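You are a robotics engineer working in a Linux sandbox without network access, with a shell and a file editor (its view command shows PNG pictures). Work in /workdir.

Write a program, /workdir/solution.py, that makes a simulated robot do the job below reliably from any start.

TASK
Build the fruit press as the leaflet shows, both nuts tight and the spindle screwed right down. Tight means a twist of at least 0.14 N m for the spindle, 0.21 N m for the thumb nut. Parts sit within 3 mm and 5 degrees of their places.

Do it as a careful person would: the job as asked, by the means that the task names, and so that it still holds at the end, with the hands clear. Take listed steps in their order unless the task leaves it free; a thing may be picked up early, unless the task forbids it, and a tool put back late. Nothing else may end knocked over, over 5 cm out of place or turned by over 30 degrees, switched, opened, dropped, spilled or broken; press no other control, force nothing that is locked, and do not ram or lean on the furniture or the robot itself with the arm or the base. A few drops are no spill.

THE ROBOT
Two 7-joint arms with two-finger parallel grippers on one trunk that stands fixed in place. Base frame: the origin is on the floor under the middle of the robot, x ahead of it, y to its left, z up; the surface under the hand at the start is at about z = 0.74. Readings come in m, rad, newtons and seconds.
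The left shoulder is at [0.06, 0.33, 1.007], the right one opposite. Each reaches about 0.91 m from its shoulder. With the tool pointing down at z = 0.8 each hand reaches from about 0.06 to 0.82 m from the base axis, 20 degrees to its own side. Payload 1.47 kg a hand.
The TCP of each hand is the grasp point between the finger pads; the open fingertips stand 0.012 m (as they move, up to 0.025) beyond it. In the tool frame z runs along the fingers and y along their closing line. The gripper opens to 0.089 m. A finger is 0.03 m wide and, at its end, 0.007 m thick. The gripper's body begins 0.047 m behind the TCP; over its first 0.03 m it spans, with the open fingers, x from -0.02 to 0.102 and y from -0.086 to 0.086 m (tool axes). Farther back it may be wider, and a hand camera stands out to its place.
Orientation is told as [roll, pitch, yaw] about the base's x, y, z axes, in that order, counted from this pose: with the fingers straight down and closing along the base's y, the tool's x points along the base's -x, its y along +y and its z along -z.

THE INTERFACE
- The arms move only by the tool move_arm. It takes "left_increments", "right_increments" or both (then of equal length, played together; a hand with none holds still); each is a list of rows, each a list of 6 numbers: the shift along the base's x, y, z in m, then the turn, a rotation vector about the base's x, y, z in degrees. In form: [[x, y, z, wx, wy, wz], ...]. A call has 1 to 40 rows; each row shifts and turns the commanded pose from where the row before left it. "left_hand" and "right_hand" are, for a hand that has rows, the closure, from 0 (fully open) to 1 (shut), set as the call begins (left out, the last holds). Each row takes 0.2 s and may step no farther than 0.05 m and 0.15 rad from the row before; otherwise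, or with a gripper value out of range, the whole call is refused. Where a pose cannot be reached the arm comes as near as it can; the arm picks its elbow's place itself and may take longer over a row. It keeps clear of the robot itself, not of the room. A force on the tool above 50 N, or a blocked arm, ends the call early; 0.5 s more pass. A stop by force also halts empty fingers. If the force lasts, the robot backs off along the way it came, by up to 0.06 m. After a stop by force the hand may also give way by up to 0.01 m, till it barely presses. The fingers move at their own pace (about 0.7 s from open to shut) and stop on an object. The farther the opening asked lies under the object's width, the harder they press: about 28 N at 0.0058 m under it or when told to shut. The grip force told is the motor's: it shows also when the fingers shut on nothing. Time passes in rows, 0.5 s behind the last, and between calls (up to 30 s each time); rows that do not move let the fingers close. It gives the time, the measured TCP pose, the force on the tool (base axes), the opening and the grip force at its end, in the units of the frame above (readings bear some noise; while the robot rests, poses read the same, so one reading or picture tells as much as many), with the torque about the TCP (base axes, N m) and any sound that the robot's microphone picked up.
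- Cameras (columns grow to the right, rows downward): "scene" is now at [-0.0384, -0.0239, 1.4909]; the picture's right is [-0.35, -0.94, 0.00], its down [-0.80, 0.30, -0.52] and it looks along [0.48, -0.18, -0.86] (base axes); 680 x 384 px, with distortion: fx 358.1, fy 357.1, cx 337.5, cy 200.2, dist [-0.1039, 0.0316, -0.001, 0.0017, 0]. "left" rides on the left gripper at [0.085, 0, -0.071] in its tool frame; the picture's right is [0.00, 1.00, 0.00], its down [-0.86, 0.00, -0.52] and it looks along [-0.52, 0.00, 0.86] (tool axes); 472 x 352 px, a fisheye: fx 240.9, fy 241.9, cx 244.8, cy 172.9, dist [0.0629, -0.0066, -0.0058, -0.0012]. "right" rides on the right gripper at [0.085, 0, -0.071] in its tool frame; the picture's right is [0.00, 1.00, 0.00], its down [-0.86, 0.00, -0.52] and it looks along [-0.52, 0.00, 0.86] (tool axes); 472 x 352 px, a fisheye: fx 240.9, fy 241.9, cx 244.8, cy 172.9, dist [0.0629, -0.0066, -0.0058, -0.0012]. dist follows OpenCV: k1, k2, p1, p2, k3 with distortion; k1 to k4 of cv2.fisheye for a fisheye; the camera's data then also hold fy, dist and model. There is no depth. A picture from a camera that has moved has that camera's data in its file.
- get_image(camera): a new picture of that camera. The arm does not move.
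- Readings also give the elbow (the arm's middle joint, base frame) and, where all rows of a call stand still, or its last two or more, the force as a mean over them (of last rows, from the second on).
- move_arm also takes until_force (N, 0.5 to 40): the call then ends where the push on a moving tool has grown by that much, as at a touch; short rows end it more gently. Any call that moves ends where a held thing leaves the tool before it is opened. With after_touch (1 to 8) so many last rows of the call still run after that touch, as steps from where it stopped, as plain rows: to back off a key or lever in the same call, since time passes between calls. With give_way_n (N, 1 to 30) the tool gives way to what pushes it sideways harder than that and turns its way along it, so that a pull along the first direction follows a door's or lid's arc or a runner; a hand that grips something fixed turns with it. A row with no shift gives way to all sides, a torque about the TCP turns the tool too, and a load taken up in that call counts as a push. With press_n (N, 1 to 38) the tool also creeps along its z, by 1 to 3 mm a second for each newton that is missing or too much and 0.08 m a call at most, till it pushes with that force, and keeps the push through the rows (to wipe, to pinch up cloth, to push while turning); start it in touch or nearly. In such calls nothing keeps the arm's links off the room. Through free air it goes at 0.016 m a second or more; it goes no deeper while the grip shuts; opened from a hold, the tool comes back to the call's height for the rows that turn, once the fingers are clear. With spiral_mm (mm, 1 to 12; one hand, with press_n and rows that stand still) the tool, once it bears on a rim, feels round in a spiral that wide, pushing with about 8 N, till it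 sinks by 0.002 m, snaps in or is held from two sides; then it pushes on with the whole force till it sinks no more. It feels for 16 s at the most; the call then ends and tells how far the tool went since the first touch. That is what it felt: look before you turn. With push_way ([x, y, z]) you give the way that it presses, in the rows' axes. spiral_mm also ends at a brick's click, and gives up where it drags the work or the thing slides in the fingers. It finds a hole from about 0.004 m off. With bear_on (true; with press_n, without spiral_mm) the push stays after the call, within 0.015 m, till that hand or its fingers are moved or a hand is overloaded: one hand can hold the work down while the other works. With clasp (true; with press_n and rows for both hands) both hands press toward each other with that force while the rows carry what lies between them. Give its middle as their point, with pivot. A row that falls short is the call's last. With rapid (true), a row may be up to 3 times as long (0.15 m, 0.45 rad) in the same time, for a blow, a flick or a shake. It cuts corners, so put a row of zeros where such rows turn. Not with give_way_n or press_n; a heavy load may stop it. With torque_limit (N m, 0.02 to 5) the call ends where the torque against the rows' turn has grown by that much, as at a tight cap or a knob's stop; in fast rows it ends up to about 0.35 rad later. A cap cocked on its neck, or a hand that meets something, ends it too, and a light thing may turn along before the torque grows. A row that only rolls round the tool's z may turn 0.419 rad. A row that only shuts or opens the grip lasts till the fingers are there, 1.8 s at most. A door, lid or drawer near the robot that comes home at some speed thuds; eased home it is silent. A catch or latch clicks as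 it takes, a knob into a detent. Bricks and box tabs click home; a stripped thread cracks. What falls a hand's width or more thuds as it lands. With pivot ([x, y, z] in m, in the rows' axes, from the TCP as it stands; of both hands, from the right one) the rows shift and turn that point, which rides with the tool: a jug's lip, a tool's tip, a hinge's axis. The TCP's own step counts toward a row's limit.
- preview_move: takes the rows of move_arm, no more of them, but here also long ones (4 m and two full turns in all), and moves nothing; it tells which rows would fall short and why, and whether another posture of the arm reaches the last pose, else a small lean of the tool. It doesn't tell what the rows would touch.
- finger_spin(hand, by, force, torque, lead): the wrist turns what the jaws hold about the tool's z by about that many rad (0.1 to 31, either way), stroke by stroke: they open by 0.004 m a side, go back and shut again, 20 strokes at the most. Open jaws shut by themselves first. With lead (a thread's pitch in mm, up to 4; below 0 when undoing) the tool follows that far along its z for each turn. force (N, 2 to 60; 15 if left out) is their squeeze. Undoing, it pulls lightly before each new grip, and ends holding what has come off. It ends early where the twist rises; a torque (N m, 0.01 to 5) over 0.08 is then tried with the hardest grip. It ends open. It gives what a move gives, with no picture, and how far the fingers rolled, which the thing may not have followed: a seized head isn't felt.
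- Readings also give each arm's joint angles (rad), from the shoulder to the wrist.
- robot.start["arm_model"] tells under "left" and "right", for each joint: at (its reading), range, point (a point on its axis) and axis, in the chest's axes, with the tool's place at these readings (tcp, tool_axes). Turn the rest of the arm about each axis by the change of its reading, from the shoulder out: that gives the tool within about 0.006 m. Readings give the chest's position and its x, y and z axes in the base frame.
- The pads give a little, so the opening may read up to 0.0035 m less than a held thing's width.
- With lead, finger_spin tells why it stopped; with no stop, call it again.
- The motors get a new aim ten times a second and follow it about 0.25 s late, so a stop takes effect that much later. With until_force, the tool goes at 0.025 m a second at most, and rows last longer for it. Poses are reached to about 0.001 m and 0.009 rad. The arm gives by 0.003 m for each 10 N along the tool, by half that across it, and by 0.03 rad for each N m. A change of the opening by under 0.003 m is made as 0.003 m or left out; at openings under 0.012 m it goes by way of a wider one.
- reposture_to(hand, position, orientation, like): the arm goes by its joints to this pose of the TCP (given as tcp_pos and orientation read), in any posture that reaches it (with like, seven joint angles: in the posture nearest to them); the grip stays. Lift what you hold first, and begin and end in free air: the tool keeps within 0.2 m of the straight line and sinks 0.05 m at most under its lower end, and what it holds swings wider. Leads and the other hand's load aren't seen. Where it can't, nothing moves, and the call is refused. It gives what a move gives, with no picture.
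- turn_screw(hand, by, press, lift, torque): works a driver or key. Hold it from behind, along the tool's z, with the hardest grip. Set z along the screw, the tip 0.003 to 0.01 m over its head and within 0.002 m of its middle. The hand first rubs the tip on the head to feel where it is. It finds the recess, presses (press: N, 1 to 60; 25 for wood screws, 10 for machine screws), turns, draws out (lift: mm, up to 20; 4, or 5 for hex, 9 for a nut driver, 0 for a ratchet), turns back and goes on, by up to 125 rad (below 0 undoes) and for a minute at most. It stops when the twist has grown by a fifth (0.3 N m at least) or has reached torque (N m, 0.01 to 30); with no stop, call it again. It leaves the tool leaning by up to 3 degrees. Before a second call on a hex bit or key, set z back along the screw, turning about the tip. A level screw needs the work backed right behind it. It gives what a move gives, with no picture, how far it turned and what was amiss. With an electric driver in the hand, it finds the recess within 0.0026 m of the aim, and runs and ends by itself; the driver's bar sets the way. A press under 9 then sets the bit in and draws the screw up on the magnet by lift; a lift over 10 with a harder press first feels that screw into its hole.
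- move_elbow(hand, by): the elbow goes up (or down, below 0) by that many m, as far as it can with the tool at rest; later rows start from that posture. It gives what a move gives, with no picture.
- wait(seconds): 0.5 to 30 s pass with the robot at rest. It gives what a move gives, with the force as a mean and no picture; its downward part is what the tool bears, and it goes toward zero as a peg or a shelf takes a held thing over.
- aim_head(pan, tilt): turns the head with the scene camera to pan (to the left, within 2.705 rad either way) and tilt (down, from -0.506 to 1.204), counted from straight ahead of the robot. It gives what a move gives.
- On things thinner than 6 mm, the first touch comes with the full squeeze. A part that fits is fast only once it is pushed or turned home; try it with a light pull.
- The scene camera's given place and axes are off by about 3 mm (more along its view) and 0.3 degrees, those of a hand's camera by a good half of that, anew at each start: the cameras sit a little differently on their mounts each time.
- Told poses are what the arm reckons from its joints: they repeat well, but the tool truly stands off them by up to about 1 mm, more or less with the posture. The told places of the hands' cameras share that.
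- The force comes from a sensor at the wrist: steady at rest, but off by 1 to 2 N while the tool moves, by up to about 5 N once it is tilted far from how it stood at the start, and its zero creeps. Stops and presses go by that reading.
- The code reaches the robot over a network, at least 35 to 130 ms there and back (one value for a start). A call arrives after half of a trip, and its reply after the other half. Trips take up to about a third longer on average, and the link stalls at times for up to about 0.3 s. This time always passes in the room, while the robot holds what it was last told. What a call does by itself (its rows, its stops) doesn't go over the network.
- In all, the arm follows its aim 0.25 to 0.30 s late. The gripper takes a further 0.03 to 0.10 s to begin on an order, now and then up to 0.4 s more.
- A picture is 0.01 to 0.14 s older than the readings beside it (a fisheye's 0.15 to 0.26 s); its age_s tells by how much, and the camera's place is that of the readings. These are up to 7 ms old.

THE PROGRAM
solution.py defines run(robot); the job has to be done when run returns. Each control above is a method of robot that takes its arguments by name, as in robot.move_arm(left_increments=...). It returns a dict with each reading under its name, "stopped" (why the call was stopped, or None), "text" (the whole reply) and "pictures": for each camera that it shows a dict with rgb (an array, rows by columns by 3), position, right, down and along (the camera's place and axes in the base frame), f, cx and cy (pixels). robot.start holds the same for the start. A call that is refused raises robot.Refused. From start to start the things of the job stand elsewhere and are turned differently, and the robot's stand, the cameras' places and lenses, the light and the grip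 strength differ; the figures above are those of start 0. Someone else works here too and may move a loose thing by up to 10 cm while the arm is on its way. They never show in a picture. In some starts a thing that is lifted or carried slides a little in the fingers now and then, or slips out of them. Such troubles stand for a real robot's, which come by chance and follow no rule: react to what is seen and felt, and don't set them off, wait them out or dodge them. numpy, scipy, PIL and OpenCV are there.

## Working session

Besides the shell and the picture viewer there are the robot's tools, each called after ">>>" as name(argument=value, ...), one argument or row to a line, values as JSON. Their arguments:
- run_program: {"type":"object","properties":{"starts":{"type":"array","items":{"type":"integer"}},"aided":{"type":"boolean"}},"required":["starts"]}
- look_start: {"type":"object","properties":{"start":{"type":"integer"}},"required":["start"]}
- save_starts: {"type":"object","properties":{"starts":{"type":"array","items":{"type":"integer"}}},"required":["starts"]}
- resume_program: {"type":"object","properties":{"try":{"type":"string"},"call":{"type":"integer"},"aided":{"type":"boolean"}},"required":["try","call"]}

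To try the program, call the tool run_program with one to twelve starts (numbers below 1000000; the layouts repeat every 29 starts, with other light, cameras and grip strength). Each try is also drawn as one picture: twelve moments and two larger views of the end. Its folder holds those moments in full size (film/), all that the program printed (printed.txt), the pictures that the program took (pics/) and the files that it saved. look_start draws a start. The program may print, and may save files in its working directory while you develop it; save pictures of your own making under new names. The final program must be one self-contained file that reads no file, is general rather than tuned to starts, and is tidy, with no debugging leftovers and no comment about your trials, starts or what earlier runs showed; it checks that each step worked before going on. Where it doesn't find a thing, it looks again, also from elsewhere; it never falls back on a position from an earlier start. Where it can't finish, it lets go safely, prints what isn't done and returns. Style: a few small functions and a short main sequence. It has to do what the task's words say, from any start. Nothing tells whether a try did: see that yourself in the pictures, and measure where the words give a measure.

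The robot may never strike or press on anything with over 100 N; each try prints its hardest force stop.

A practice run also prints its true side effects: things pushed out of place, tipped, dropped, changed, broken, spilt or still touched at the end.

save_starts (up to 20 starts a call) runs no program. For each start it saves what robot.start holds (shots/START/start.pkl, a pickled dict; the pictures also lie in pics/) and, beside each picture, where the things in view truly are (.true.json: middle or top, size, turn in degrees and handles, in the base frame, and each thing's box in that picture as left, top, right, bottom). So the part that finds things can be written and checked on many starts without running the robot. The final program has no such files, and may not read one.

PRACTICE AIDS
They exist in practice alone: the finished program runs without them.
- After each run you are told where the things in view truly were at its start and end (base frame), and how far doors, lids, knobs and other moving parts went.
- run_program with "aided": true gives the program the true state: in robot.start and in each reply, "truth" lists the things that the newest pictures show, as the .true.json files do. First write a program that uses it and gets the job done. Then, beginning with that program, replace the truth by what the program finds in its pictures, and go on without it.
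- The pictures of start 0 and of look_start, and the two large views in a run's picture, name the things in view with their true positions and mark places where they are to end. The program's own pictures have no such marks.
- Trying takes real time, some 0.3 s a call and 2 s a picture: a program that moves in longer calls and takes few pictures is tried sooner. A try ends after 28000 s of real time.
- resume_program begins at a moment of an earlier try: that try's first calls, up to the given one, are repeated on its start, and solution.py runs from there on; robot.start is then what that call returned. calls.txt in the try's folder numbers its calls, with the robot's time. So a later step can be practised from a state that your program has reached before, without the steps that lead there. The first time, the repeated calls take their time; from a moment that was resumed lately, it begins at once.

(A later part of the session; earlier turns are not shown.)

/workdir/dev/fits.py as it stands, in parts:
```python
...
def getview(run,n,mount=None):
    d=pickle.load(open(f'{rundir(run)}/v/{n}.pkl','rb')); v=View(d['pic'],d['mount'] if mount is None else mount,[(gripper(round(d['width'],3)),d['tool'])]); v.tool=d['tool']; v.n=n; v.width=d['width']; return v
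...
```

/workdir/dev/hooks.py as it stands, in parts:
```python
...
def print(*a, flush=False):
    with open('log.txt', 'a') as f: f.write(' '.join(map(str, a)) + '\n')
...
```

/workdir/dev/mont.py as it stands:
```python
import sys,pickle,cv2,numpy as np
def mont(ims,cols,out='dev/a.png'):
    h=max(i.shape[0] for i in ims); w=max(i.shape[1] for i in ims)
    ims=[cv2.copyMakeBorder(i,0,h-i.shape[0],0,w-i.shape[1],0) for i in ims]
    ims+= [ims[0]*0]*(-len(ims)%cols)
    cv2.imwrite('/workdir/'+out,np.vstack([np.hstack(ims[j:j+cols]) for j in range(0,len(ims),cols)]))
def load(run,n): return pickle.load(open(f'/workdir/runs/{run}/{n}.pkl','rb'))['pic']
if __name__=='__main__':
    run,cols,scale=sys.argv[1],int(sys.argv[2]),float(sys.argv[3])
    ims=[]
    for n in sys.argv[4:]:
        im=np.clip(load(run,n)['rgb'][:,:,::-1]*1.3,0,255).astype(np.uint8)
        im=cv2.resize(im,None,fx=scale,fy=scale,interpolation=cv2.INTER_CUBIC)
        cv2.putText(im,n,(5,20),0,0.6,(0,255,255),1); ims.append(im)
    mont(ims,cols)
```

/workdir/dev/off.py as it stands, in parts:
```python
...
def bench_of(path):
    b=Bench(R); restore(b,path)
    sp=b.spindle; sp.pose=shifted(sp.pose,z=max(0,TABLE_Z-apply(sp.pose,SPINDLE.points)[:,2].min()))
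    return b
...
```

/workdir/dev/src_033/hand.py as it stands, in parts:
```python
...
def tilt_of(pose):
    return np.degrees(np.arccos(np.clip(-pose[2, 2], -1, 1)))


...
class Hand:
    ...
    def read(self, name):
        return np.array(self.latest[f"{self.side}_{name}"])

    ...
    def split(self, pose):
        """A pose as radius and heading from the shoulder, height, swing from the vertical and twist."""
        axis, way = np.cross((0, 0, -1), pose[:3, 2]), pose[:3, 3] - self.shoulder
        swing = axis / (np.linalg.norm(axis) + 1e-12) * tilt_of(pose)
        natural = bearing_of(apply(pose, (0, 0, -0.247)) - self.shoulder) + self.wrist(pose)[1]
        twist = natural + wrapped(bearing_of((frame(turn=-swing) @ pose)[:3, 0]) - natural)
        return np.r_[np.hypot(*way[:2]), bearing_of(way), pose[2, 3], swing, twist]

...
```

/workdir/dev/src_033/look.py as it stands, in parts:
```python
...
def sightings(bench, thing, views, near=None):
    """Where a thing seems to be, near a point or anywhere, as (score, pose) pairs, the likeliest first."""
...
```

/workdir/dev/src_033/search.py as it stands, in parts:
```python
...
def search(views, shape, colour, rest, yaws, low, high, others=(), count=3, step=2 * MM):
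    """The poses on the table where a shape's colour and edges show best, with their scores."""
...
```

```bash
cd /workdir; python dev/fits.py 033_start81 3 420 484 492 500; grep -n "PLAN crossbar" runs/03[0-3]*/log.txt | grep "x-25 z3 lean-15" | head; cat dev/hooks.py; cat src/hand.py
```

```text
runs/033_start81/log.txt:153: 481   829s PLAN crossbar base [  0.   0. 184.] r x-25 z3 lean-15 c0.9 tw79/80 st0.14


import pickle, sys, time, traceback, os
np.set_printoptions(precision=2, suppress=True, linewidth=200)
DEV = dict(n=0, views=0, clock=0, fits=[])
def print(*a, flush=False):
    with open('log.txt', 'a') as f: f.write(' '.join(map(str, a)) + '\n')
def log(*a):
    def f(x):
        if isinstance(x, (float, np.floating)): return '%.2f' % x
        if isinstance(x, np.ndarray) and x.size == 3 and 0.5 < abs(x[2]) < 1.3 and 0.1 < x[0] < 1.2 and abs(x[2]-0.9)<0.3 and abs(x[1])<1 and a[0] in ('found','calibrated'): return str((x*1000).round(1))
        return str(x)
    print('%4d %5.0fs' % (DEV['n'], DEV['clock']), *map(f, a), flush=True)
def desc(p):
    g=p.grip.pose; tip=apply(g,(0,0,finger_reach(p.grip.width)))*1000
    lean=np.degrees(np.arcsin(-g[2,0]))
    return '%s x%.0f z%.0f lean%.0f c%.1f tw%.0f/%.0f st%.2f'%(p.hand.side[0],tip[0],tip[2]-15*abs(g[2,0]),lean,p.grip.cost,p.hand.wrist(p.pick)[1],p.hand.wrist(p.goal@g)[1],p.hand.wrist(p.pick)[0])
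_call = Hand.call
def call(self, control, **k):
    DEV['n'] += 1
    r = _call(self, control, **k)
    DEV['clock'] = r.get('clock', DEV['clock'])
    with open('trace.txt', 'a') as f:
        s = self.side
        kk = {a: (len(b) if a.endswith('increments') else b) for a, b in k.items() if a not in ('like',)}
        f.write(f"{DEV['n']} {DEV['clock']:.1f} {control} {kk} -> {r.get(s+'_tcp_pos')} O{r.get(s+'_orientation')} F{r.get(s+'_contact_force')} M{r.get(s+'_moment')} w{r.get(s+'_grip_width')} q{r.get(s+'_joint angles')} {r.get('stopped') or ''} {[(a,b) for a,b in r.items() if not a.startswith(('left_','right_','chest','head','clock','text','pictures','stopped','truth'))]}\n")
    return r
Hand.call = call
_look = Hand.look
def look(self):
    v = _look(self); v.n = DEV['n']; v.tool = self.pose
    os.makedirs('v', exist_ok=True)
    pickle.dump(dict(pic=v.lens, mount=v.mount, tool=self.pose, width=float(self.read('grip_width')), truth=self.latest.get('truth')), open(f'v/{v.n}.pkl', 'wb'))
    return v
Hand.look = look
SHAPES = {id(v): k for k, v in list(globals().items()) if isinstance(v, Shape)}
_fit = fit
def fit(views, shape, pose, others=(), *a, **k):
    out = _fit(views, shape, pose, others, *a, **k)
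    with open('fits.pkl', 'ab') as f:
        pickle.dump(dict(views=[v.n for v in views], mount=views[0].mount, nimg=len(views[0].images), shape=SHAPES.get(id(shape),'RACK'), guess=pose, pose=out[0], match=out[1], a=a, k=k,
                         others=[(SHAPES.get(id(s)), p) for s, p in others if id(s) in SHAPES]), f)
    return out
def save(bench, tag, **extra):
    pickle.dump(dict(poses=[t.pose for t in bench.things], mounts=[h.mount for h in bench.hands], busy=bench.busy.side, n=DEV['n'], **extra), open(f'state_{tag}.pkl', 'wb'))
    log('SAVED', tag)
def restore(bench, path):
    s = pickle.load(open('/workdir/runs/' + path, 'rb'))
    for t, p in zip(bench.things, s['poses']): t.pose = p
    for h, m in zip(bench.hands, s['mounts']): h.mount = m
    bench.busy = getattr(bench, s['busy']); DEV['n'] = s['n']
    return s
def extras(r): return [l for l in r['text'].split('\n') if not l.startswith(('left_','chest','head','clock','right_el','right_joint a','right_tcp','right_ori','right_mean','right_grip','right_cont','right joints'))]


def true_gap(hand, thing, pose, here):
    mid = (hand.pose @ inverse(here) @ pose @ thing.middle)[:3, 3]
    t = [t for t in hand.latest.get('truth') or [] if thing.name.split()[-1] in t['name']]
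    if not t: return ''
    t = min(t, key=lambda t: np.linalg.norm(t['centre'] - mid))
    return 'TRUE %s tilt %s/%.1f' % (pose[:3, :3].T @ (t['centre'] - mid) * 1000, t.get('tilt'), 180 - tilt_of(pose))


# ---------------------------------------------------------------- the hands

FULL_OPENING = 88.8 * MM
FULL_STRETCH = 0.637
DOWN = frame(turn=(0, 180, 0))
STILL = [0.0] * 6


def aimed(at, bearing=0.0, lean=0.0):
    """A tool pose, fingers down, its camera side toward a bearing and leaning to that side."""
    return frame(at, (0, 0, bearing + 180)) @ frame(turn=(0, -lean, 0)) @ DOWN


def backed(pose, distance):
    return pose @ frame((0, 0, -distance))


def tilt_of(pose):
    return np.degrees(np.arccos(np.clip(-pose[2, 2], -1, 1)))


def finger_reach(opening):
    """How far the fingertips stand beyond the TCP."""
    return np.sqrt(0.055 ** 2 - (opening / 2 - 0.009) ** 2) - 0.030


@functools.cache
def gripper(opening):
    """The shape of the gripper in the tool frame."""
    half, tip = opening / MM / 2, finger_reach(opening) / MM
    solids = [Solid((40, 110), (-65, -46)), Solid((56, 124), (-95, -65)), Solid((74, 110), (-150, -95)),
              Solid(84, (-250, -150)), Solid((30, 36), (-135, -80), (-45, 0, 0)),
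              Solid((27, 32), (-34, 0), (85, 0, -70), (0, -31, 0)), Solid((50, 14), (-125, -95), (55, 0, 0))]
    for width, thickness, start, end in ((30, 7, 40, 0), (18, 14.5, 36, 6), (28, 19, 48, 36),
                                         (22, 27, 55, 48), (22, 43, 62, 55), (22, 56 - half / 3, 85, 62)):
        solids += both(lambda s: Solid((width, thickness), (tip - start, tip - end), (0, s * (half + thickness / 2), 0)))
    return Shape(*solids)


class Hand:
    """One arm with its gripper and camera. `latest` holds the robot's newest readings."""

    def __init__(self, robot, side, latest):
        self.robot, self.side, self.latest = robot, side, latest
        self.sign = 1 if side == "left" else -1
        self.shoulder = np.array([0.06, self.sign * 0.33, 1.007])
        self.mount = self.base = self.held = None

    def call(self, control, **arguments):
        try:
            reply = getattr(self.robot, control)(**arguments)
        except self.robot.Refused as refusal:
            raise Trouble(f"{control} was refused: {refusal}") from refusal
        self.latest.update(reply)
        return reply

    def read(self, name):
        return np.array(self.latest[f"{self.side}_{name}"])

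    @property
    def pose(self):
        turn = Rotation.from_euler("xyz", self.read("orientation")).as_rotvec(degrees=True)
        return frame(self.read("tcp_pos"), turn) @ DOWN

    def wrist(self, pose):
        """For a tool pose: how far the arm stretches, and how far its last joint turns."""
        way = (0, 0, -0.247) - apply(inverse(pose), self.shoulder)
        return np.hypot(way[2], np.hypot(way[0], way[1]) - 0.076), bearing_of(way)

    def forearm(self, pose):
        """For a tool pose: points along the forearm from the wrist on, with the elbow up."""
        stretch, twist = self.wrist(pose)
        wrist = apply(pose, around(-0.076, twist, -0.247))
        elbow = (wrist + self.shoulder) / 2 + (0, 0, np.sqrt(max(0, 0.325 ** 2 - stretch ** 2 / 4)))
        return np.linspace(wrist, elbow, 8)[:5]

    def contorted(self):
        joints = self.read("joint angles")
        return abs(joints[2]) > 0.7 or abs(joints[6]) > 2.7

    def within_reach(self, pose):
        """The pose, drawn toward the shoulder as far as the arm's length demands."""
        inward = (self.shoulder - apply(pose, (0, 0, -0.247))) * (1, 1, 0)
        for _ in range(4):
            pose = frame(inward / np.linalg.norm(inward) * max(0, self.wrist(pose)[0] - FULL_STRETCH)) @ pose
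        return pose

    def split(self, pose):
        """A pose as radius and heading from the shoulder, height, swing from the vertical and twist."""
        axis, way = np.cross((0, 0, -1), pose[:3, 2]), pose[:3, 3] - self.shoulder
        swing = axis / (np.linalg.norm(axis) + 1e-12) * tilt_of(pose)
        natural = bearing_of(apply(pose, (0, 0, -0.247)) - self.shoulder) + self.wrist(pose)[1]
        twist = natural + wrapped(bearing_of((frame(turn=-swing) @ pose)[:3, 0]) - natural)
        return np.r_[np.hypot(*way[:2]), bearing_of(way), pose[2, 3], swing, twist]

    def rows(self, poses, step, turn):
        """The increments that lead from where the tool is through the poses, in arcs about the shoulder."""
        path = [self.pose]
        for pose in poses:
            start, end = self.split(path[-1]), self.split(pose)
            change = np.abs(end - start)
            length = np.linalg.norm(change[:3] * (1, np.radians(max(start[0], end[0])), 1))
            count = int(max(length / step, (np.linalg.norm(change[3:6]) + change[6]) / turn)) + 1
            for state in np.linspace(start, end, count + 1)[1:]:
                at = self.shoulder * (1, 1, 0) + around(*state[:3])
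                path.append(self.within_reach(frame(at, state[3:6]) @ aimed((0, 0, 0), state[6])))
        rows = [np.r_[(b - a)[:3, 3], turn_of(b @ inverse(a))] for a, b in zip(path, path[1:])]
        parts = [int(np.linalg.norm(row[:3]) / (1.03 * step + MM / 4)) + 1 for row in rows]
        return [(row / count).tolist() for row, count in zip(rows, parts) for _ in range(count)]

    def play(self, rows, opening=None, **options):
        """Run rows. Returns why they were stopped, if they were."""
        if opening is not None:
            options[f"{self.side}_hand"] = float(np.clip(1 - opening / FULL_OPENING, 0, 1))
        for first in range(0, len(rows), 40):
            reply = self.call("move_arm", **{f"{self.side}_increments": rows[first:first + 40]}, **options)
            if any("out of reach" in key for key in reply):
                raise Trouble(f"the {self.side} arm fell short")
            if "left the tool" in (reply["stopped"] or ""):
                raise Trouble("it has slipped out of the fingers")
            if reply["stopped"]:
                return reply["stopped"]
        return None

    def move(self, *poses, pace=1.0, opening=None):
        """Move through free air and come to rest."""
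        stopped = self.play(self.rows(poses, 0.048 * pace, 8.4 * pace) + [STILL], opening, rapid=pace > 1)
        if stopped:
            raise Trouble(stopped)

    def line_up(self, pose, points):
        """Move to a pose so closely that points, which ride with the tool there, are in their places."""
        for _ in range(4):
            self.move(pose)
            if np.abs(apply(self.pose @ inverse(pose), points) - points)[..., :2].max() < 0.3 * MM:
                return

    def creep(self, *poses, force, step=5 * MM):
        """Move slowly till a touch. Returns how far short of the last pose that was."""
        self.play(self.rows(poses, step, 2), until_force=force)
        return apart(self.pose, poses[-1])

    def feel_in(self):
        """Press down and feel round in a spiral for the hole."""
        self.play([STILL] * 2, press_n=9, spiral_mm=3.5, push_way=[0, 0, -1])

    def grip(self, opening):
        self.play([STILL], opening)
        return float(self.read("grip_width"))

    def reposture(self, pose):
        """Go to a pose with the elbow up and the wrist mid-range."""
        heading, twist = np.radians(self.split(pose)[[1, 6]])
        with contextlib.suppress(Trouble):
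            self.call("reposture_to", hand=self.side, position=pose[:3, 3].tolist(),
                      orientation=Rotation.from_matrix((pose @ DOWN)[:3, :3]).as_euler("xyz").tolist(),
                      like=[-self.sign * heading, 0, 0, 1.8, 0, 1.0, self.sign * (twist - heading)])

    def look(self):
        picture = self.call("get_image", camera=self.side)["pictures"][self.side]
        mount = np.eye(4) if self.mount is None else self.mount
        return View(picture, mount, [(gripper(round(max(0, self.read("grip_width") - 1.5 * MM), 3)), self.pose)])
```

View /workdir/dev/a.png

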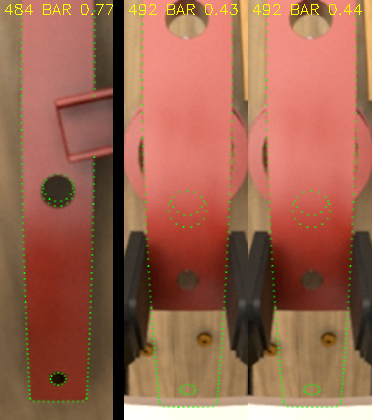

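```bash
cd /workdir; for t in plate block stave "black hoop" "red hoop" crossbar "thumb nut" spindle; do echo "$t: $(grep -h "in hand $t " runs/03[0-3]_*/log.txt | sed "s/.*in hand $t //" | cut -d' ' -f1 | sort -n | awk '{a[NR]=$1} END{print NR": ",a[1],a[2],a[3],a[4],a[5],a[6],a[7],a[8],"med",a[int(NR/2)]}')"; done; python - <<'E'
import glob,re
for d in sorted(glob.glob('runs/03[0-3]_*')):
    L=open(d+'/trace.txt').read().split('\n')
    for i,l in enumerate(L):
        if 'spiral_mm' in l:
            import numpy as np
            g=lambda l:(np.array(eval(re.search(r'-> (\[.*?\])',l)[1])),np.array(eval(re.search(r' O(\[.*?\])',l)[1])),re.search(r' w([\d.]+)',l)[1])
            a,b=g(L[i-1]),g(l)
            print(d[5:],l.split()[0],a[2],((b[0]-a[0])*1000).round(1),np.degrees(b[1]-a[1]).round(1),end=' | ' if i%2 else '\n') if abs(float(a[2])-0.032)<0.0012 or np.abs(np.degrees(b[1]-a[1])).max()>1.5 else None
E
```

```text
plate: 40:  0.59 0.61 0.61 0.61 0.64 0.64 0.65 0.65 med 0.70
block: 36:  0.73 0.73 0.76 0.78 0.78 0.80 0.81 0.81 med 0.84
stave: 556:  0.48 0.55 0.58 0.58 0.59 0.59 0.60 0.60 med 0.80
black hoop: 34:  0.63 0.63 0.63 0.63 0.64 0.64 0.64 0.64 med 0.68
red hoop: 35:  0.43 0.44 0.44 0.45 0.46 0.46 0.47 0.49 med 0.62
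crossbar: 34:  0.43 0.65 0.71 0.72 0.77 0.80 0.81 0.82 med 0.86
thumb nut: 66:  0.66 0.71 0.72 0.73 0.76 0.76 0.79 0.79 med 0.83
spindle: 42:  0.28 0.30 0.30 0.37 0.38 0.38 0.39 0.41 med 0.77
030_start0 549 0.0291 [ 0.6  0.1 -2.9] [ 0.8  1.7 -0.7]
030_start0 663 0.0135 [-1.6  0.1 -2.2] [ 0.1  2.  -4. ]
030_start10 584 0.0291 [ 0.2 -0.1 -5.5] [-0.1  0.9 -1.7] | 030_start14 705 0.0293 [-0.5 -0.2 -1.2] [ 0.5  0.4 -3.3]
030_start14 769 0.0239 [-1.6  0.1 -2.7] [ 0.3 -0.1 -2. ]
030_start15 482 0.032 [ -1.5  -1.3 -29.1] [ 0.9  0.3 -0.1] | 030_start15 567 0.03 [-0.2  0.4 -6.5] [ 0.9  0.1 -3.3]
030_start17 854 0.032 [  0.    3.7 -30.3] [ 0.2 -0.5 -0.1] | 030_start17 937 0.0292 [-1.5 -0.7 -2.3] [ 0.6  0.3 -4.3]
030_start17 995 0.0241 [-0.5 -0.3 -0.1] [-0.3  1.7  0. ]
030_start18 560 0.0299 [-0.6 -0.8 -5.3] [-3.000e-01  1.200e+00 -3.597e+02] | 030_start18 619 0.0299 [-0.7 -0.2 -0.3] [-0.2  2.1 -0.7]
030_start18 753 0.0135 [-1.2  0.7 -0.4] [-0.1  0.9 -4.8]
030_start19 683 0.0137 [-1.4 -0.4 -2.7] [ 2.1  3.  -0.3]
030_start2 726 0.0136 [-0.3  0.5 -1.2] [0.4 2.2 0.1] | 030_start22 616 0.0297 [-0.5  0.  -0.1] [-0.2  1.6 -0.1] | 030_start22 747 0.0135 [ 0.1  2.9 -1.5] [ 3.5  1.8 -1.5]
030_start25 928 0.0241 [-0.5  0.4 -0.7] [0.5 1.2 3.4] | 030_start5 580 0.0297 [ 0.1  0.2 -0.8] [ 0.5  0.3 -3.4] | 030_start5 662 0.0135 [-1.4  0.1 -1.1] [-0.5  0.9 -4.1] | 030_start8 685 0.0135 [-0.8  0.9 -1.1] [ 1.2  1.8 -1.8]
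032_start59 552 0.0319 [  0.1  -2.6 -32.8] [0.3 1.2 3. ] | 032_start59 584 0.03 [-1.1 -0.1 -2.6] [ 0.2  1.7 -1.9] | 032_start59 724 0.0137 [ 0.2 -0.4 -1.2] [-0.2  1.5  0.9] | 032_start61 693 0.0293 [ 0.3  0.2 -1.5] [0.3 1.3 1.8]
032_start62 548 0.0299 [ 0.7  0.1 -7.3] [ -0.8   1.1 357.4] | 032_start62 681 0.0239 [ 0.   0.2 -0.8] [2.000e-01 1.000e+00 3.557e+02]
032_start64 624 0.0296 [-0.3  0.2 -0.5] [1.00e-01 1.00e+00 3.59e+02] | 032_start64 775 0.0137 [-1.6 -0.2 -3.8] [0.9 1.5 1.9]
032_start67 604 0.0297 [ 0.8  0.8 -5.9] [ 0.3 -1.7  0.9] | 032_start67 739 0.0136 [ 0.2 -0.2 -0.8] [0.6 1.6 1.9]
032_start69 688 0.0137 [-1.3  0.2 -2.6] [-1.   2.  -0.4] | 032_start70 712 0.0136 [ 0.8  0.7 -0.6] [ 0.3  1.3 -1.7] | 032_start71 705 0.014 [ 0.8 -0.3 -3.5] [-0.5  2.3  0.3]
032_start74 674 0.0136 [ 3.4  6.9 -5.7] [1.2 0.  2.8] | 032_start86 534 0.0319 [ -1.9   0.  -34.5] [ 0.1 -3.3  0.3] | 032_start86 713 0.0136 [ 0.1  0.2 -3. ] [0.2 1.6 0.6]
033_start60 825 0.0136 [ 0.7 -0.9 -2. ] [1.4 1.7 3.3]
033_start65 681 0.0136 [-1.3  0.5 -1.7] [-0.3  1.8 -3.6]
033_start74 532 0.032 [  1.7  -1.5 -30.7] [-0.5 -0.5  0.4] | 033_start75 732 0.0296 [-0.5  0.1 -0.9] [ 0.3  1.7 -0.8] | 033_start75 789 0.0292 [-0.8  0.1 -0.8] [ 0.4  2.1 -0.9]
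033_start75 854 0.024 [-0.4 -0.1 -0.4] [ 0.1  1.  -4.4] | 033_start78 664 0.0239 [-0.3 -0.1 -0.5] [0.5 0.7 3.2] | 033_start79 630 0.0301 [-0.7 -0.5 -1.3] [ 0.1  1.8 -0.1] | 033_start79 699 0.0137 [ 0.1  1.1 -1.5] [ 0.2  2.4 -2.3]
033_start80 639 0.0296 [ 0.4  0.4 -2.2] [0.7 0.1 2.8]
033_start81 506 0.032 [ -1.2  -1.2 -34.5] [ 0.   8.5 -0.6] | 033_start84 597 0.0296 [-0.7 -0.3 -0.2] [0.  1.5 1.7]
033_start84 699 0.0136 [-0.9  0.8 -2.2] [1.1 0.6 1.8]
033_start85 658 0.0295 [ 1.2  0.5 -1. ] [-0.4 -2.6 -1. ] | 033_start85 745 0.0135 [ 0.6 -0.1 -1.1] [-0.5  2.   0.9]
```

```bash
cd /workdir; cat dev/ed.py dev/build.sh dev/tail.py; cat dev/common.py | head -50; grep -n "spindle" runs/033_start84/log.txt | head -20 | cut -c1-200
```

```text
def sub(p,a,b):
    p='/workdir/src/'+p if '/' not in p else p
    s=open(p).read(); assert s.count(a)==1,(p,a,s.count(a)); open(p,'w').write(s.replace(a,b))
def between(p,a,b,new):
    p='/workdir/src/'+p if '/' not in p else p
    s=open(p).read(); i=s.index(a); j=s.index(b,i) if b else len(s); open(p,'w').write(s[:i]+new+s[j:])
cd /workdir; cat src/geometry.py src/parts.py src/vision.py src/search.py src/hand.py src/plan.py src/look.py src/steps.py dev/hooks.py ${1:-src/main.py} dev/tail.py > solution.py; python -c "import ast;ast.parse(open('solution.py').read())"


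_run = run
def run(robot):
    try: _run(robot)
    except BaseException as e:
        print(traceback.format_exc()); sys.stdout.write('CRASH %r\n' % e)
import sys,pickle,json,glob,time
sys.path.insert(0,'/workdir/dev')
from mont import mont,load
import os
for f in ['geometry','parts','vision','search','hand','plan','look','steps']:
    if os.path.exists(f'/workdir/src/{f}.py'): exec(compile(open(f'/workdir/src/{f}.py').read(),f'/workdir/src/{f}.py','exec'))
np.set_printoptions(precision=4,suppress=True,linewidth=170)
def start(i): return pickle.load(open(f'/workdir/shots/{i}/start.pkl','rb'))
def truth(i):
    th={}
    for c in ['scene','left','right']:
        for t in json.load(open(f'/workdir/shots/{i}/pics/000_{c}.true.json'))['things']: th[(t['name'],tuple(t['centre']))]=t
    return list(th.values())
def yaw(T): return np.degrees(np.arctan2(T[1,0],T[0,0]))
def draw(v,things,others=(),pad=14,step=2*MM,box=None,size=None,scale=3,name='',full=False,gain=1.3):
    pts=[v.project(apply(pose,v.outline(shape,pose,[*others,*[t for t in things if t[1] is not pose]],step)[0])) for shape,pose in things]
    pts=np.vstack(pts) if pts else np.zeros((0,2))
    h,w=v.image.shape[:2]
    if len(pts)==0 or full: lo,hi=np.array([0,0]),np.array([w,h])
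    else: lo=np.maximum(pts.min(0)-pad,0).astype(int); hi=np.minimum(pts.max(0)+pad,(w,h)).astype(int)
    if box is not None: lo,hi=np.array(box[:2]),np.array(box[2:])
    if size: scale=size/max(hi-lo)
    im=np.clip(v.lens['rgb'][lo[1]:hi[1],lo[0]:hi[0],::-1]*float(gain),0,255).astype(np.uint8)
    im=cv2.resize(im,None,fx=scale,fy=scale,interpolation=cv2.INTER_CUBIC)
    for p in (pts-lo+.5)*scale-.5: cv2.circle(im,tuple(np.round(p*16).astype(int)),10 if scale>1.5 else 4,(0,255,0),-1,cv2.LINE_AA,4)
    cv2.putText(im,name,(3,14),0,0.5,(0,255,255),1)
    return im
def survey_views(s):
    d=glob.glob(f'/workdir/runs/*_start{s}/survey.pkl')[0]
    return [View(pic,np.eye(4),[(gripper(FULL_OPENING),tool)]) for pic,tool,j in pickle.load(open(d,'rb'))]
def log(*a): pass
12:  28    38s found spindle 0.60+0.53 [ 352.92 -472.21  753.32] t90 0.58+0.54 [ 353.17 -471.87  751.83] t89
198: 628  1314s found spindle 0.63+0.69 [ 353.39 -470.01  751.48] t87 0.62+0.69 [ 353.4  -470.02  751.61] t88
199: 634  1326s found spindle 0.67+0.54 [ 375.74 -467.88  774.8 ] t175 0.63+0.57 [ 352.28 -465.42  752.21] t88
200: 634  1326s PLAN spindle table [ 575.3  -412.34  746.44] r x-1 z10 lean-42 c5.4 tw27/92 st0.46
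201: 639  1352s hover spindle 0.51 [-1.07 -1.31  0.9 ] [ 1.68 -0.3   0.96]
203:spindle: the grip has failed
204: 649  1365s found spindle 0.75+0.55 [ 375.14 -464.71  774.61] t176 0.64+0.54 [ 353.91 -473.45  751.64] t87
205: 655  1377s found spindle 0.64+0.62 [ 353.43 -470.96  751.91] t89 0.70+0.52 [ 375.22 -466.87  774.59] t176
206: 655  1377s PLAN spindle table [ 575.3  -412.34  746.44] r x33 z58 lean0 c8.0 tw-47/-38 st0.31
207: 660  1407s hover spindle 0.65 [-0.29  0.38  0.87] [-2.13  0.82  0.13]
210: 672  1434s sits spindle 0.58 [-2.42  1.7  -2.8 ] [-1.88 -1.01  0.38]
211: 672  1434s PLAN spindle base [  0.   0. 198.] r x0 z8 lean-55 c2.5 tw46/70 st0.56
212: 677  1450s hover spindle 0.66 [-0.71 -0.64  1.55] [-2.01 -0.56  0.99]
214: 690  1466s in hand spindle 0.79 foot [ 1.53  0.28 -0.33] [ 0.6  -0.81  0.35] 
219: 703  1486s sits spindle 0.79 [-0.79  0.47 -1.42] [-1.    0.74 -2.1 ]
220: 703  1486s SAVED spindle
224: 719  1516s sits spindle 0.66 [ 0.59  0.52 -1.42] [-0.8   0.   -0.31]
227: 728  1536s sits spindle 0.70 [ 1.01  0.35 -0.22] [-0.97 -0.1   0.2 ]
230: 735  1554s sits spindle 0.69 [ 0.86 -0.3   0.16] [-1.23 -0.25 -0.08]
233: 741  1572s sits spindle 0.71 [ 0.76 -0.13  0.03] [-0.92  0.04 -0.1 ]
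```

```bash
cd /workdir; grep -E "in hand spindle 0.[234]" runs/03[0-3]_*/log.txt | cut -c1-150; grep -h "found spindle" runs/033_*/log.txt | cut -c1-130 | awk '{print}' | tail -50; grep -n "spindle" runs/032_start74/log.txt | head -20 | cut -c1-150; cat dev/near.py | head -30
```

```text
runs/030_start18/log.txt: 670  1428s in hand spindle 0.37 foot [ 1.4   0.9  -6.09] [ 2.33 -0.6  -0.01] 
runs/030_start18/log.txt: 676  1436s in hand spindle 0.39 foot [ 0.81 -0.61 -3.25] [-2.25  1.22  0.24] 
runs/030_start18/log.txt: 682  1443s in hand spindle 0.38 foot [ 1.31  0.77 -5.55] [ 2.58 -0.57  0.28] 
runs/030_start18/log.txt: 688  1450s in hand spindle 0.28 foot [ 1.67 -0.71 -0.63] [-1.14 -0.39 -0.42] 
runs/030_start18/log.txt: 694  1457s in hand spindle 0.30 foot [ 1.05  0.23 -2.33] [-0.75 -0.31 -0.57] 
runs/030_start18/log.txt: 700  1465s in hand spindle 0.30 foot [ 1.17 -0.61 -2.24] [-1.51 -0.5  -0.71] 
runs/030_start5/log.txt: 647  1329s in hand spindle 0.41 foot [ 0.2  -0.4  -0.61] [-0.94 -1.2   0.07] 
runs/033_start80/log.txt: 765  1614s in hand spindle 0.38 foot [ 0.35 -0.49 -0.53] [-1.95 -0.79  0.21] 
runs/033_start80/log.txt: 771  1619s in hand spindle 0.42 foot [-0.21  1.2  -1.05] [-0.79 -0.77 -0.55] 
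runs/033_start80/log.txt: 777  1624s in hand spindle 0.44 foot [ 0.48  1.21 -1.25] [-0.87 -0.89 -0.54] 
  28    39s found spindle 0.68+0.73 [ 342.42 -231.25  752.11] t90 0.65+0.73 [ 342.42 -231.25  752.08] t90
 756  1673s found spindle 0.71+0.78 [ 342.37 -231.63  751.69] t88 0.69+0.76 [ 342.37 -231.65  751.56] t88
 762  1685s found spindle 0.76+0.77 [ 342.22 -231.33  751.88] t89 0.73+0.75 [ 342.22 -231.37  751.97] t90
 792  1772s found spindle 0.71+0.76 [ 608.76 -182.92  752.13] t90 0.69+0.74 [ 608.82 -182.9   751.68] t89
 798  1786s found spindle 0.71+0.76 [ 609.   -182.58  752.12] t90 0.71+0.73 [ 608.9  -182.65  752.22] t90
  30    42s found spindle 0.66+0.74 [ 401.99 -385.53  752.66] t91 0.65+0.73 [ 401.99 -385.56  752.67] t91
 650  1387s found spindle 0.70+0.80 [ 402.27 -385.25  751.62] t88 0.69+0.79 [ 402.22 -385.33  751.66] t88
 656  1400s found spindle 0.68+0.77 [ 402.25 -385.34  751.97] t89 0.69+0.75 [ 402.28 -385.33  751.95] t89
  28    40s found spindle 0.90+0.69 [ 513.42 -418.96  781.38] t0 0.32+0.39 [ 508.77 -399.95  783.48] t2
 976  2247s found spindle 1.16+0.78 [ 513.89 -419.52  778.26] t0 0.91+0.47 [ 511.59 -413.73  777.27] t177
 982  2260s found spindle 1.09+0.74 [ 513.77 -419.63  780.13] t1 0.50+0.29 [ 516.72 -419.01  777.06] t177
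  28    40s found spindle 0.59+0.62 [ 448.69 -511.03  751.24] t86 0.55+0.62 [ 452.74 -509.92  751.26] t86
 661  1428s found spindle 0.60+0.76 [ 451.84 -511.15  751.88] t88 0.61+0.67 [ 451.98 -510.96  751.08] t86
 667  1442s found spindle 0.64+0.73 [ 451.88 -511.24  753.39] t92 0.63+0.72 [ 451.9  -511.25  753.53] t92
  28    40s found spindle 1.00+0.72 [ 516.7  -331.08  776.45] t1 0.34+0.31 [ 530.41 -334.08  774.39] t178
 822  1793s found spindle 1.15+0.79 [ 516.89 -330.38  775.4 ] t1 0.96+0.43 [ 515.39 -331.43  774.79] t176
 828  1806s found spindle 1.13+0.77 [ 516.77 -330.82  776.28] t1 0.47+0.36 [ 517.77 -331.16  778.94] t176
  30    42s found spindle 1.07+0.65 [ 305.38 -319.09  778.03] t1 0.28+0.45 [ 352.21 -376.16  753.18] t91
 632  1340s found spindle 1.14+0.78 [ 305.07 -317.89  775.17] t0 0.86+0.40 [ 295.49 -318.18  775.1 ] t172
 638  1353s found spindle 1.13+0.71 [ 305.39 -318.04  776.45] t0 0.42+0.31 [ 288.87 -319.47  774.96] t178
  30    41s found spindle 0.59+0.68 [ 310.37 -436.1   752.72] t91 0.60+0.67 [ 310.44 -435.99  752.41] t91
 665  1356s found spindle 0.65+0.59 [ 310.55 -436.53  751.41] t87 0.62+0.57 [ 310.81 -436.56  751.27] t87
 671  1369s found spindle 0.68+0.70 [ 310.8  -436.51  752.07] t90 0.67+0.69 [ 310.84 -436.53  751.99] t89
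  28    39s found spindle 0.62+0.66 [ 524.95 -404.56  751.51] t87 0.62+0.65 [ 524.92 -404.48  751.42] t87
 723  1505s found spindle 0.72+0.77 [ 524.28 -404.55  751.25] t86 0.70+0.75 [ 524.21 -404.47  751.05] t86
 729  1519s found spindle 0.71+0.69 [ 524.23 -404.72  751.59] t88 0.69+0.70 [ 524.14 -404.72  751.55] t88
  30    41s found spindle 1.00+0.63 [ 249.   -451.93  782.11] t2 0.48+0.34 [649.76 -45.49 779.15] t4
  28    38s found spindle 0.68+0.72 [ 389.57 -466.02  751.31] t87 0.66+0.71 [ 389.7  -465.96  751.27] t87
 677  1404s found spindle 0.68+0.82 [ 389.41 -465.51  750.59] t84 0.70+0.80 [ 389.4  -465.48  750.89] t83
 683  1417s found spindle 0.70+0.78 [ 389.65 -465.94  751.96] t89 0.70+0.77 [ 389.65 -465.97  752.08] t90
  28    38s found spindle 0.60+0.53 [ 352.92 -472.21  753.32] t90 0.58+0.54 [ 353.17 -471.87  751.83] t89
 628  1314s found spindle 0.63+0.69 [ 353.39 -470.01  751.48] t87 0.62+0.69 [ 353.4  -470.02  751.61] t88
 634  1326s found spindle 0.67+0.54 [ 375.74 -467.88  774.8 ] t175 0.63+0.57 [ 352.28 -465.42  752.21] t88
 649  1365s found spindle 0.75+0.55 [ 375.14 -464.71  774.61] t176 0.64+0.54 [ 353.91 -473.45  751.64] t87
 655  1377s found spindle 0.64+0.62 [ 353.43 -470.96  751.91] t89 0.70+0.52 [ 375.22 -466.87  774.59] t176
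  30    42s found spindle 1.02+0.65 [ 303.34 -478.48  776.84] t1 0.40+0.44 [ 293.08 -464.83  774.7 ] t175
 696  1578s found spindle 0.65+0.80 [ 260.93 -435.61  752.08] t84 0.64+0.75 [ 261.11 -435.34  752.08] t84
 702  1591s found spindle 0.71+0.79 [ 261.03 -435.51  751.68] t84 0.68+0.76 [ 261.06 -435.57  751.96] t84
12:  28    41s found spindle 0.61+0.61 [ 450.34 -511.84  750.83] t85 0.55+0.60 [ 450.74 -511.83  750.57] t84
198: 624  1354s found spindle 0.59+0.77 [ 451.36 -511.03  751.88] t89 0.59+0.70 [ 451.54 -510.89  751.76] t89
199: 630  1366s found spindle 0.63+0.72 [ 451.91 -511.21  752.88] t91 0.62+0.72 [ 451.91 -511.24  752.94] t91
200: 630  1366s PLAN spindle table [ 575.38 -328.5   746.44] r x-33 z57 lean-0 c8.0 tw36/42 st0.42
201: 635  1394s hover spindle 0.60 [ 0.36  0.06 -0.75] [-0.41 -1.19 -0.22]
204: 649  1424s sits spindle 0.62 [ 0.95 -0.41 -1.37] [-0.   -0.47 -0.6 ]
205: 649  1424s PLAN spindle base [  0.   0. 198.] r x0 z8 lean-55 c2.5 tw-38/69 st0.56
206: 654  1439s hover spindle 0.81 [0.39 0.15 2.16] [-0.96  2.69 -0.92]
208: 664  1455s in hand spindle 0.63 foot [ 0.18 -1.58 -3.64] [-4.58  1.4  -0.05] 
213: 678  1491s sits spindle 0.30 [-1.06 -1.51  3.06] [-0.02  0.56  0.03]
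214: 686  1505s sits spindle 0.23 [0.68 0.96 0.86] [ 1.26 -0.06  0.24]
215:spindle: it is not as it was left
216: 694  1519s lies at spindle 0.17 [0.54 0.49 0.07] [ 0.02 -0.34  0.13]
217: 696  1523s found spindle 0.23+0.53 [ 418.07 -463.25  752.36] t85 0.22+0.47 [ 418.07 -463.29  752.33] t85
218: 702  1536s found spindle 0.30+0.57 [ 648.6  -113.82  751.12] t82 0.33+0.46 [ 688.31 -100.86  751.18] t86
219: 716  1561s found spindle 0.70+0.40 [ 671.55 -118.68  775.07] t2 0.45+0.55 [ 649.46 -114.74  752.94] t92
220: 718  1580s found spindle 0.96+0.47 [ 672.4  -105.05  776.76] t4 0.64+0.72 [691.84 -94.81 751.48] t83
221: 724  1594s found spindle 0.59+0.60 [ 648.79 -113.62  750.67] t83 0.58+0.58 [ 648.95 -113.98  750.58] t83
222: 724  1594s PLAN spindle table [ 575.38 -410.07  746.44] r x-33 z58 lean0 c8.2 tw-77/-37 st0.55
223: 729  1624s hover spindle 0.40 [-0.01  0.2   1.63] [ 0.81 -0.57  0.02]
import sys; sys.path.insert(0,'/workdir/dev')
from off import *
ORDER=(0, 30, 90, 270, 60, 330, 300, 120, 150, 180, 210, 240)
def state(run,n):
    b=bench_of(run+'/state_survey.pkl')
    b.plate.pose=b.base.pose@frame((0,0,.034)); b.block.pose=b.base.pose@frame((0,0,.048))
    loose=sorted(b.staves,key=lambda s:-np.linalg.norm(s.pose[:3,3]-b.right.shoulder))
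    for a,s in zip(ORDER[:n],loose): s.pose=b.base.pose@frame(around(.055,a,.034),(0,0,a+90))
    a=ORDER[n]
    return b,loose[n],on_base(b,34,16,around(55,a)[:2],[a+90])
if __name__=='__main__':
    b,s,seat=state('032_start60',11)
    F=[]
    with open('/workdir/runs/032_start60/fits.pkl','rb') as f:
        while True:
            try: F.append(pickle.load(f))
            except EOFError: break
    F=[f for f in F if f['shape']=='STAVE' and max(f['views'])==612 and abs(f['pose'][2,2])<0.1]
    f=max(F,key=lambda f:(np.linalg.norm(apply(f['pose'],STAVE.middle)-[.56242,-.08592,.74657])<.0006,f['match']))
    s.pose=f['pose']; print(s.pose, gap(STAVE,s.pose,b.bodies(s)))
    start,others=s.pose,b.bodies(s)
    least = min(gap(STAVE, start, others), 0) - 2 * MM
    print([a for a in range(0,360,20) if all(gap(STAVE, shifted(start, *np.array(around(.06,a)) * share), others) > least for share in (0.1, 0.3, 0.6, 1))])
    top = np.r_[apply(start, STAVE.middle)[:2], apply(start, STAVE.points)[:, 2].max() - 2 * MM]
    for hand in b.hands:
      for lean in (-40,-20,0,20,40):
        print(hand.side,lean,[(br,round(min(b.room(hand,q,0,s) for q in b.descent(hand,t))*1000)) for br in range(0,360,30) if strain(hand,t:=frame(top, (0, 0, br)) @ pinch(0, -0.7 * lean, 0, lean).pose)<np.inf])
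    print(b.leaflet.pose)
```

```bash
cd /workdir; cat dev/off.py | head -30; cat > dev/t1.py <<'E'
import sys; sys.path.insert(0,'/workdir/dev')
from off import *
from fits import getview
import builtins
def log(*a): print(*a)
for run,st,sets,near in (('032_start74','state_thumb_nut.pkl',([718],[718,720,722,724]),(0.67,-0.105)),('033_start84','state_thumb_nut.pkl',([628],[628,630,632,634],[649,651,653,655]),(0.353,-0.47))):
    b=bench_of(run+'/'+st); b.spindle.pose=None
    for ns in sets:
        ns=[n for n in ns if os.path.exists(f'/workdir/runs/{run}/v/{n}.pkl')]
        f=sightings(b,b.spindle,[getview(run,n) for n in ns],np.r_[near,0.74])
        print(run,ns,[(round(s,2),round(180-tilt_of(p))) for s,p in f])
E
python dev/t1.py 2>&1 | tail -20
```

```text
import sys; sys.path.insert(0,'/workdir')
import solution as S
from solution import *
import builtins, glob
print=builtins.print
S.print=lambda *a,**k: builtins.print(*a)
class R: start={}
def bench_of(path):
    b=Bench(R); restore(b,path)
    sp=b.spindle; sp.pose=shifted(sp.pose,z=max(0,TABLE_Z-apply(sp.pose,SPINDLE.points)[:,2].min()))
    return b
def sim(b,things,seat,verbose=True):
    out=[]
    for _ in range(4):
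        t=time.time(); 
        try: p=next_leg(b,things,seat)
        except Trouble: return None,out+['NONE %.0fs'%(time.time()-t)]
        out.append(desc(p)+' w%.0f'%(p.grip.width*1000)+(' ->%s %s'%(p.seat.anchor.name,p.goal[:2,3]) if p.seat is not seat else '')+' %.1fs'%(time.time()-t)); p.thing.pose=p.goal; b.busy=p.hand
        if p.seat is seat: return p.thing,out
        things=[p.thing]
def whole(b,only=None):
    def one(things,seat,tag):
        th,out=sim(b,things,seat)
        if th is None: things[0].pose=seat.anchor.pose@seat.places[0]
        if only is None or len(out)>1 or th is None or things[0].name in only: print('  ',things[0].name,tag,' || '.join(out))
        return th or things[0]
    one([b.plate],on_base(b,34,16),''); one([b.block],on_base(b,48,28),'')
    loose=list(b.staves)
    for a in (0, 30, 90, 270, 60, 330, 300, 120, 150, 180, 210, 240):
        ch=loose if a>30 else [s for s in loose if b.staves.index(s) in (2,3,8,9)]
 601     0s found spindle 1.02+0.78 [ 669.767  -103.5786  774.3923] t178 0.97+0.43 [ 671.1688 -105.6652  776.8021] t2
032_start74 [718] [(1.78, 178), (1.41, 2), (1.36, 83), (1.32, 83), (0.82, 176), (0.66, 84), (0.62, 2), (0.55, 83)]
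 601     0s found spindle 0.96+0.65 [ 669.8344 -103.3666  774.3337] t178 0.58+0.58 [691.4347 -94.5698 750.6855] t83
032_start74 [718, 720, 722, 724] [(1.61, 178), (1.16, 83), (1.15, 83), (0.85, 2), (0.69, 4), (0.64, 175), (0.59, 87), (0.56, 79)]
 601     0s found spindle 0.63+0.69 [ 353.3754 -470.0023  751.4701] t87 0.62+0.69 [ 353.3663 -470.0437  751.6084] t88
033_start84 [628] [(1.32, 87), (1.31, 88), (1.29, 178), (1.08, 2), (0.74, 79), (0.73, 176), (0.71, 2), (0.71, 84)]
 601     0s found spindle 0.67+0.54 [ 375.7283 -467.8959  774.7988] t175 0.63+0.57 [ 352.2933 -465.421   752.2142] t88
033_start84 [628, 630, 632, 634] [(1.21, 175), (1.2, 88), (1.2, 88), (0.76, 82), (0.75, 86), (0.71, 6), (0.65, 179), (0.51, 3)]
 601     0s found spindle 0.64+0.61 [ 353.433  -470.974   751.7971] t88 0.70+0.51 [ 375.1881 -466.8885  774.6058] t176
033_start84 [649, 651, 653, 655] [(1.25, 88), (1.22, 176), (1.19, 87), (0.75, 3), (0.73, 178), (0.72, 88), (0.71, 89), (0.52, 3)]
```

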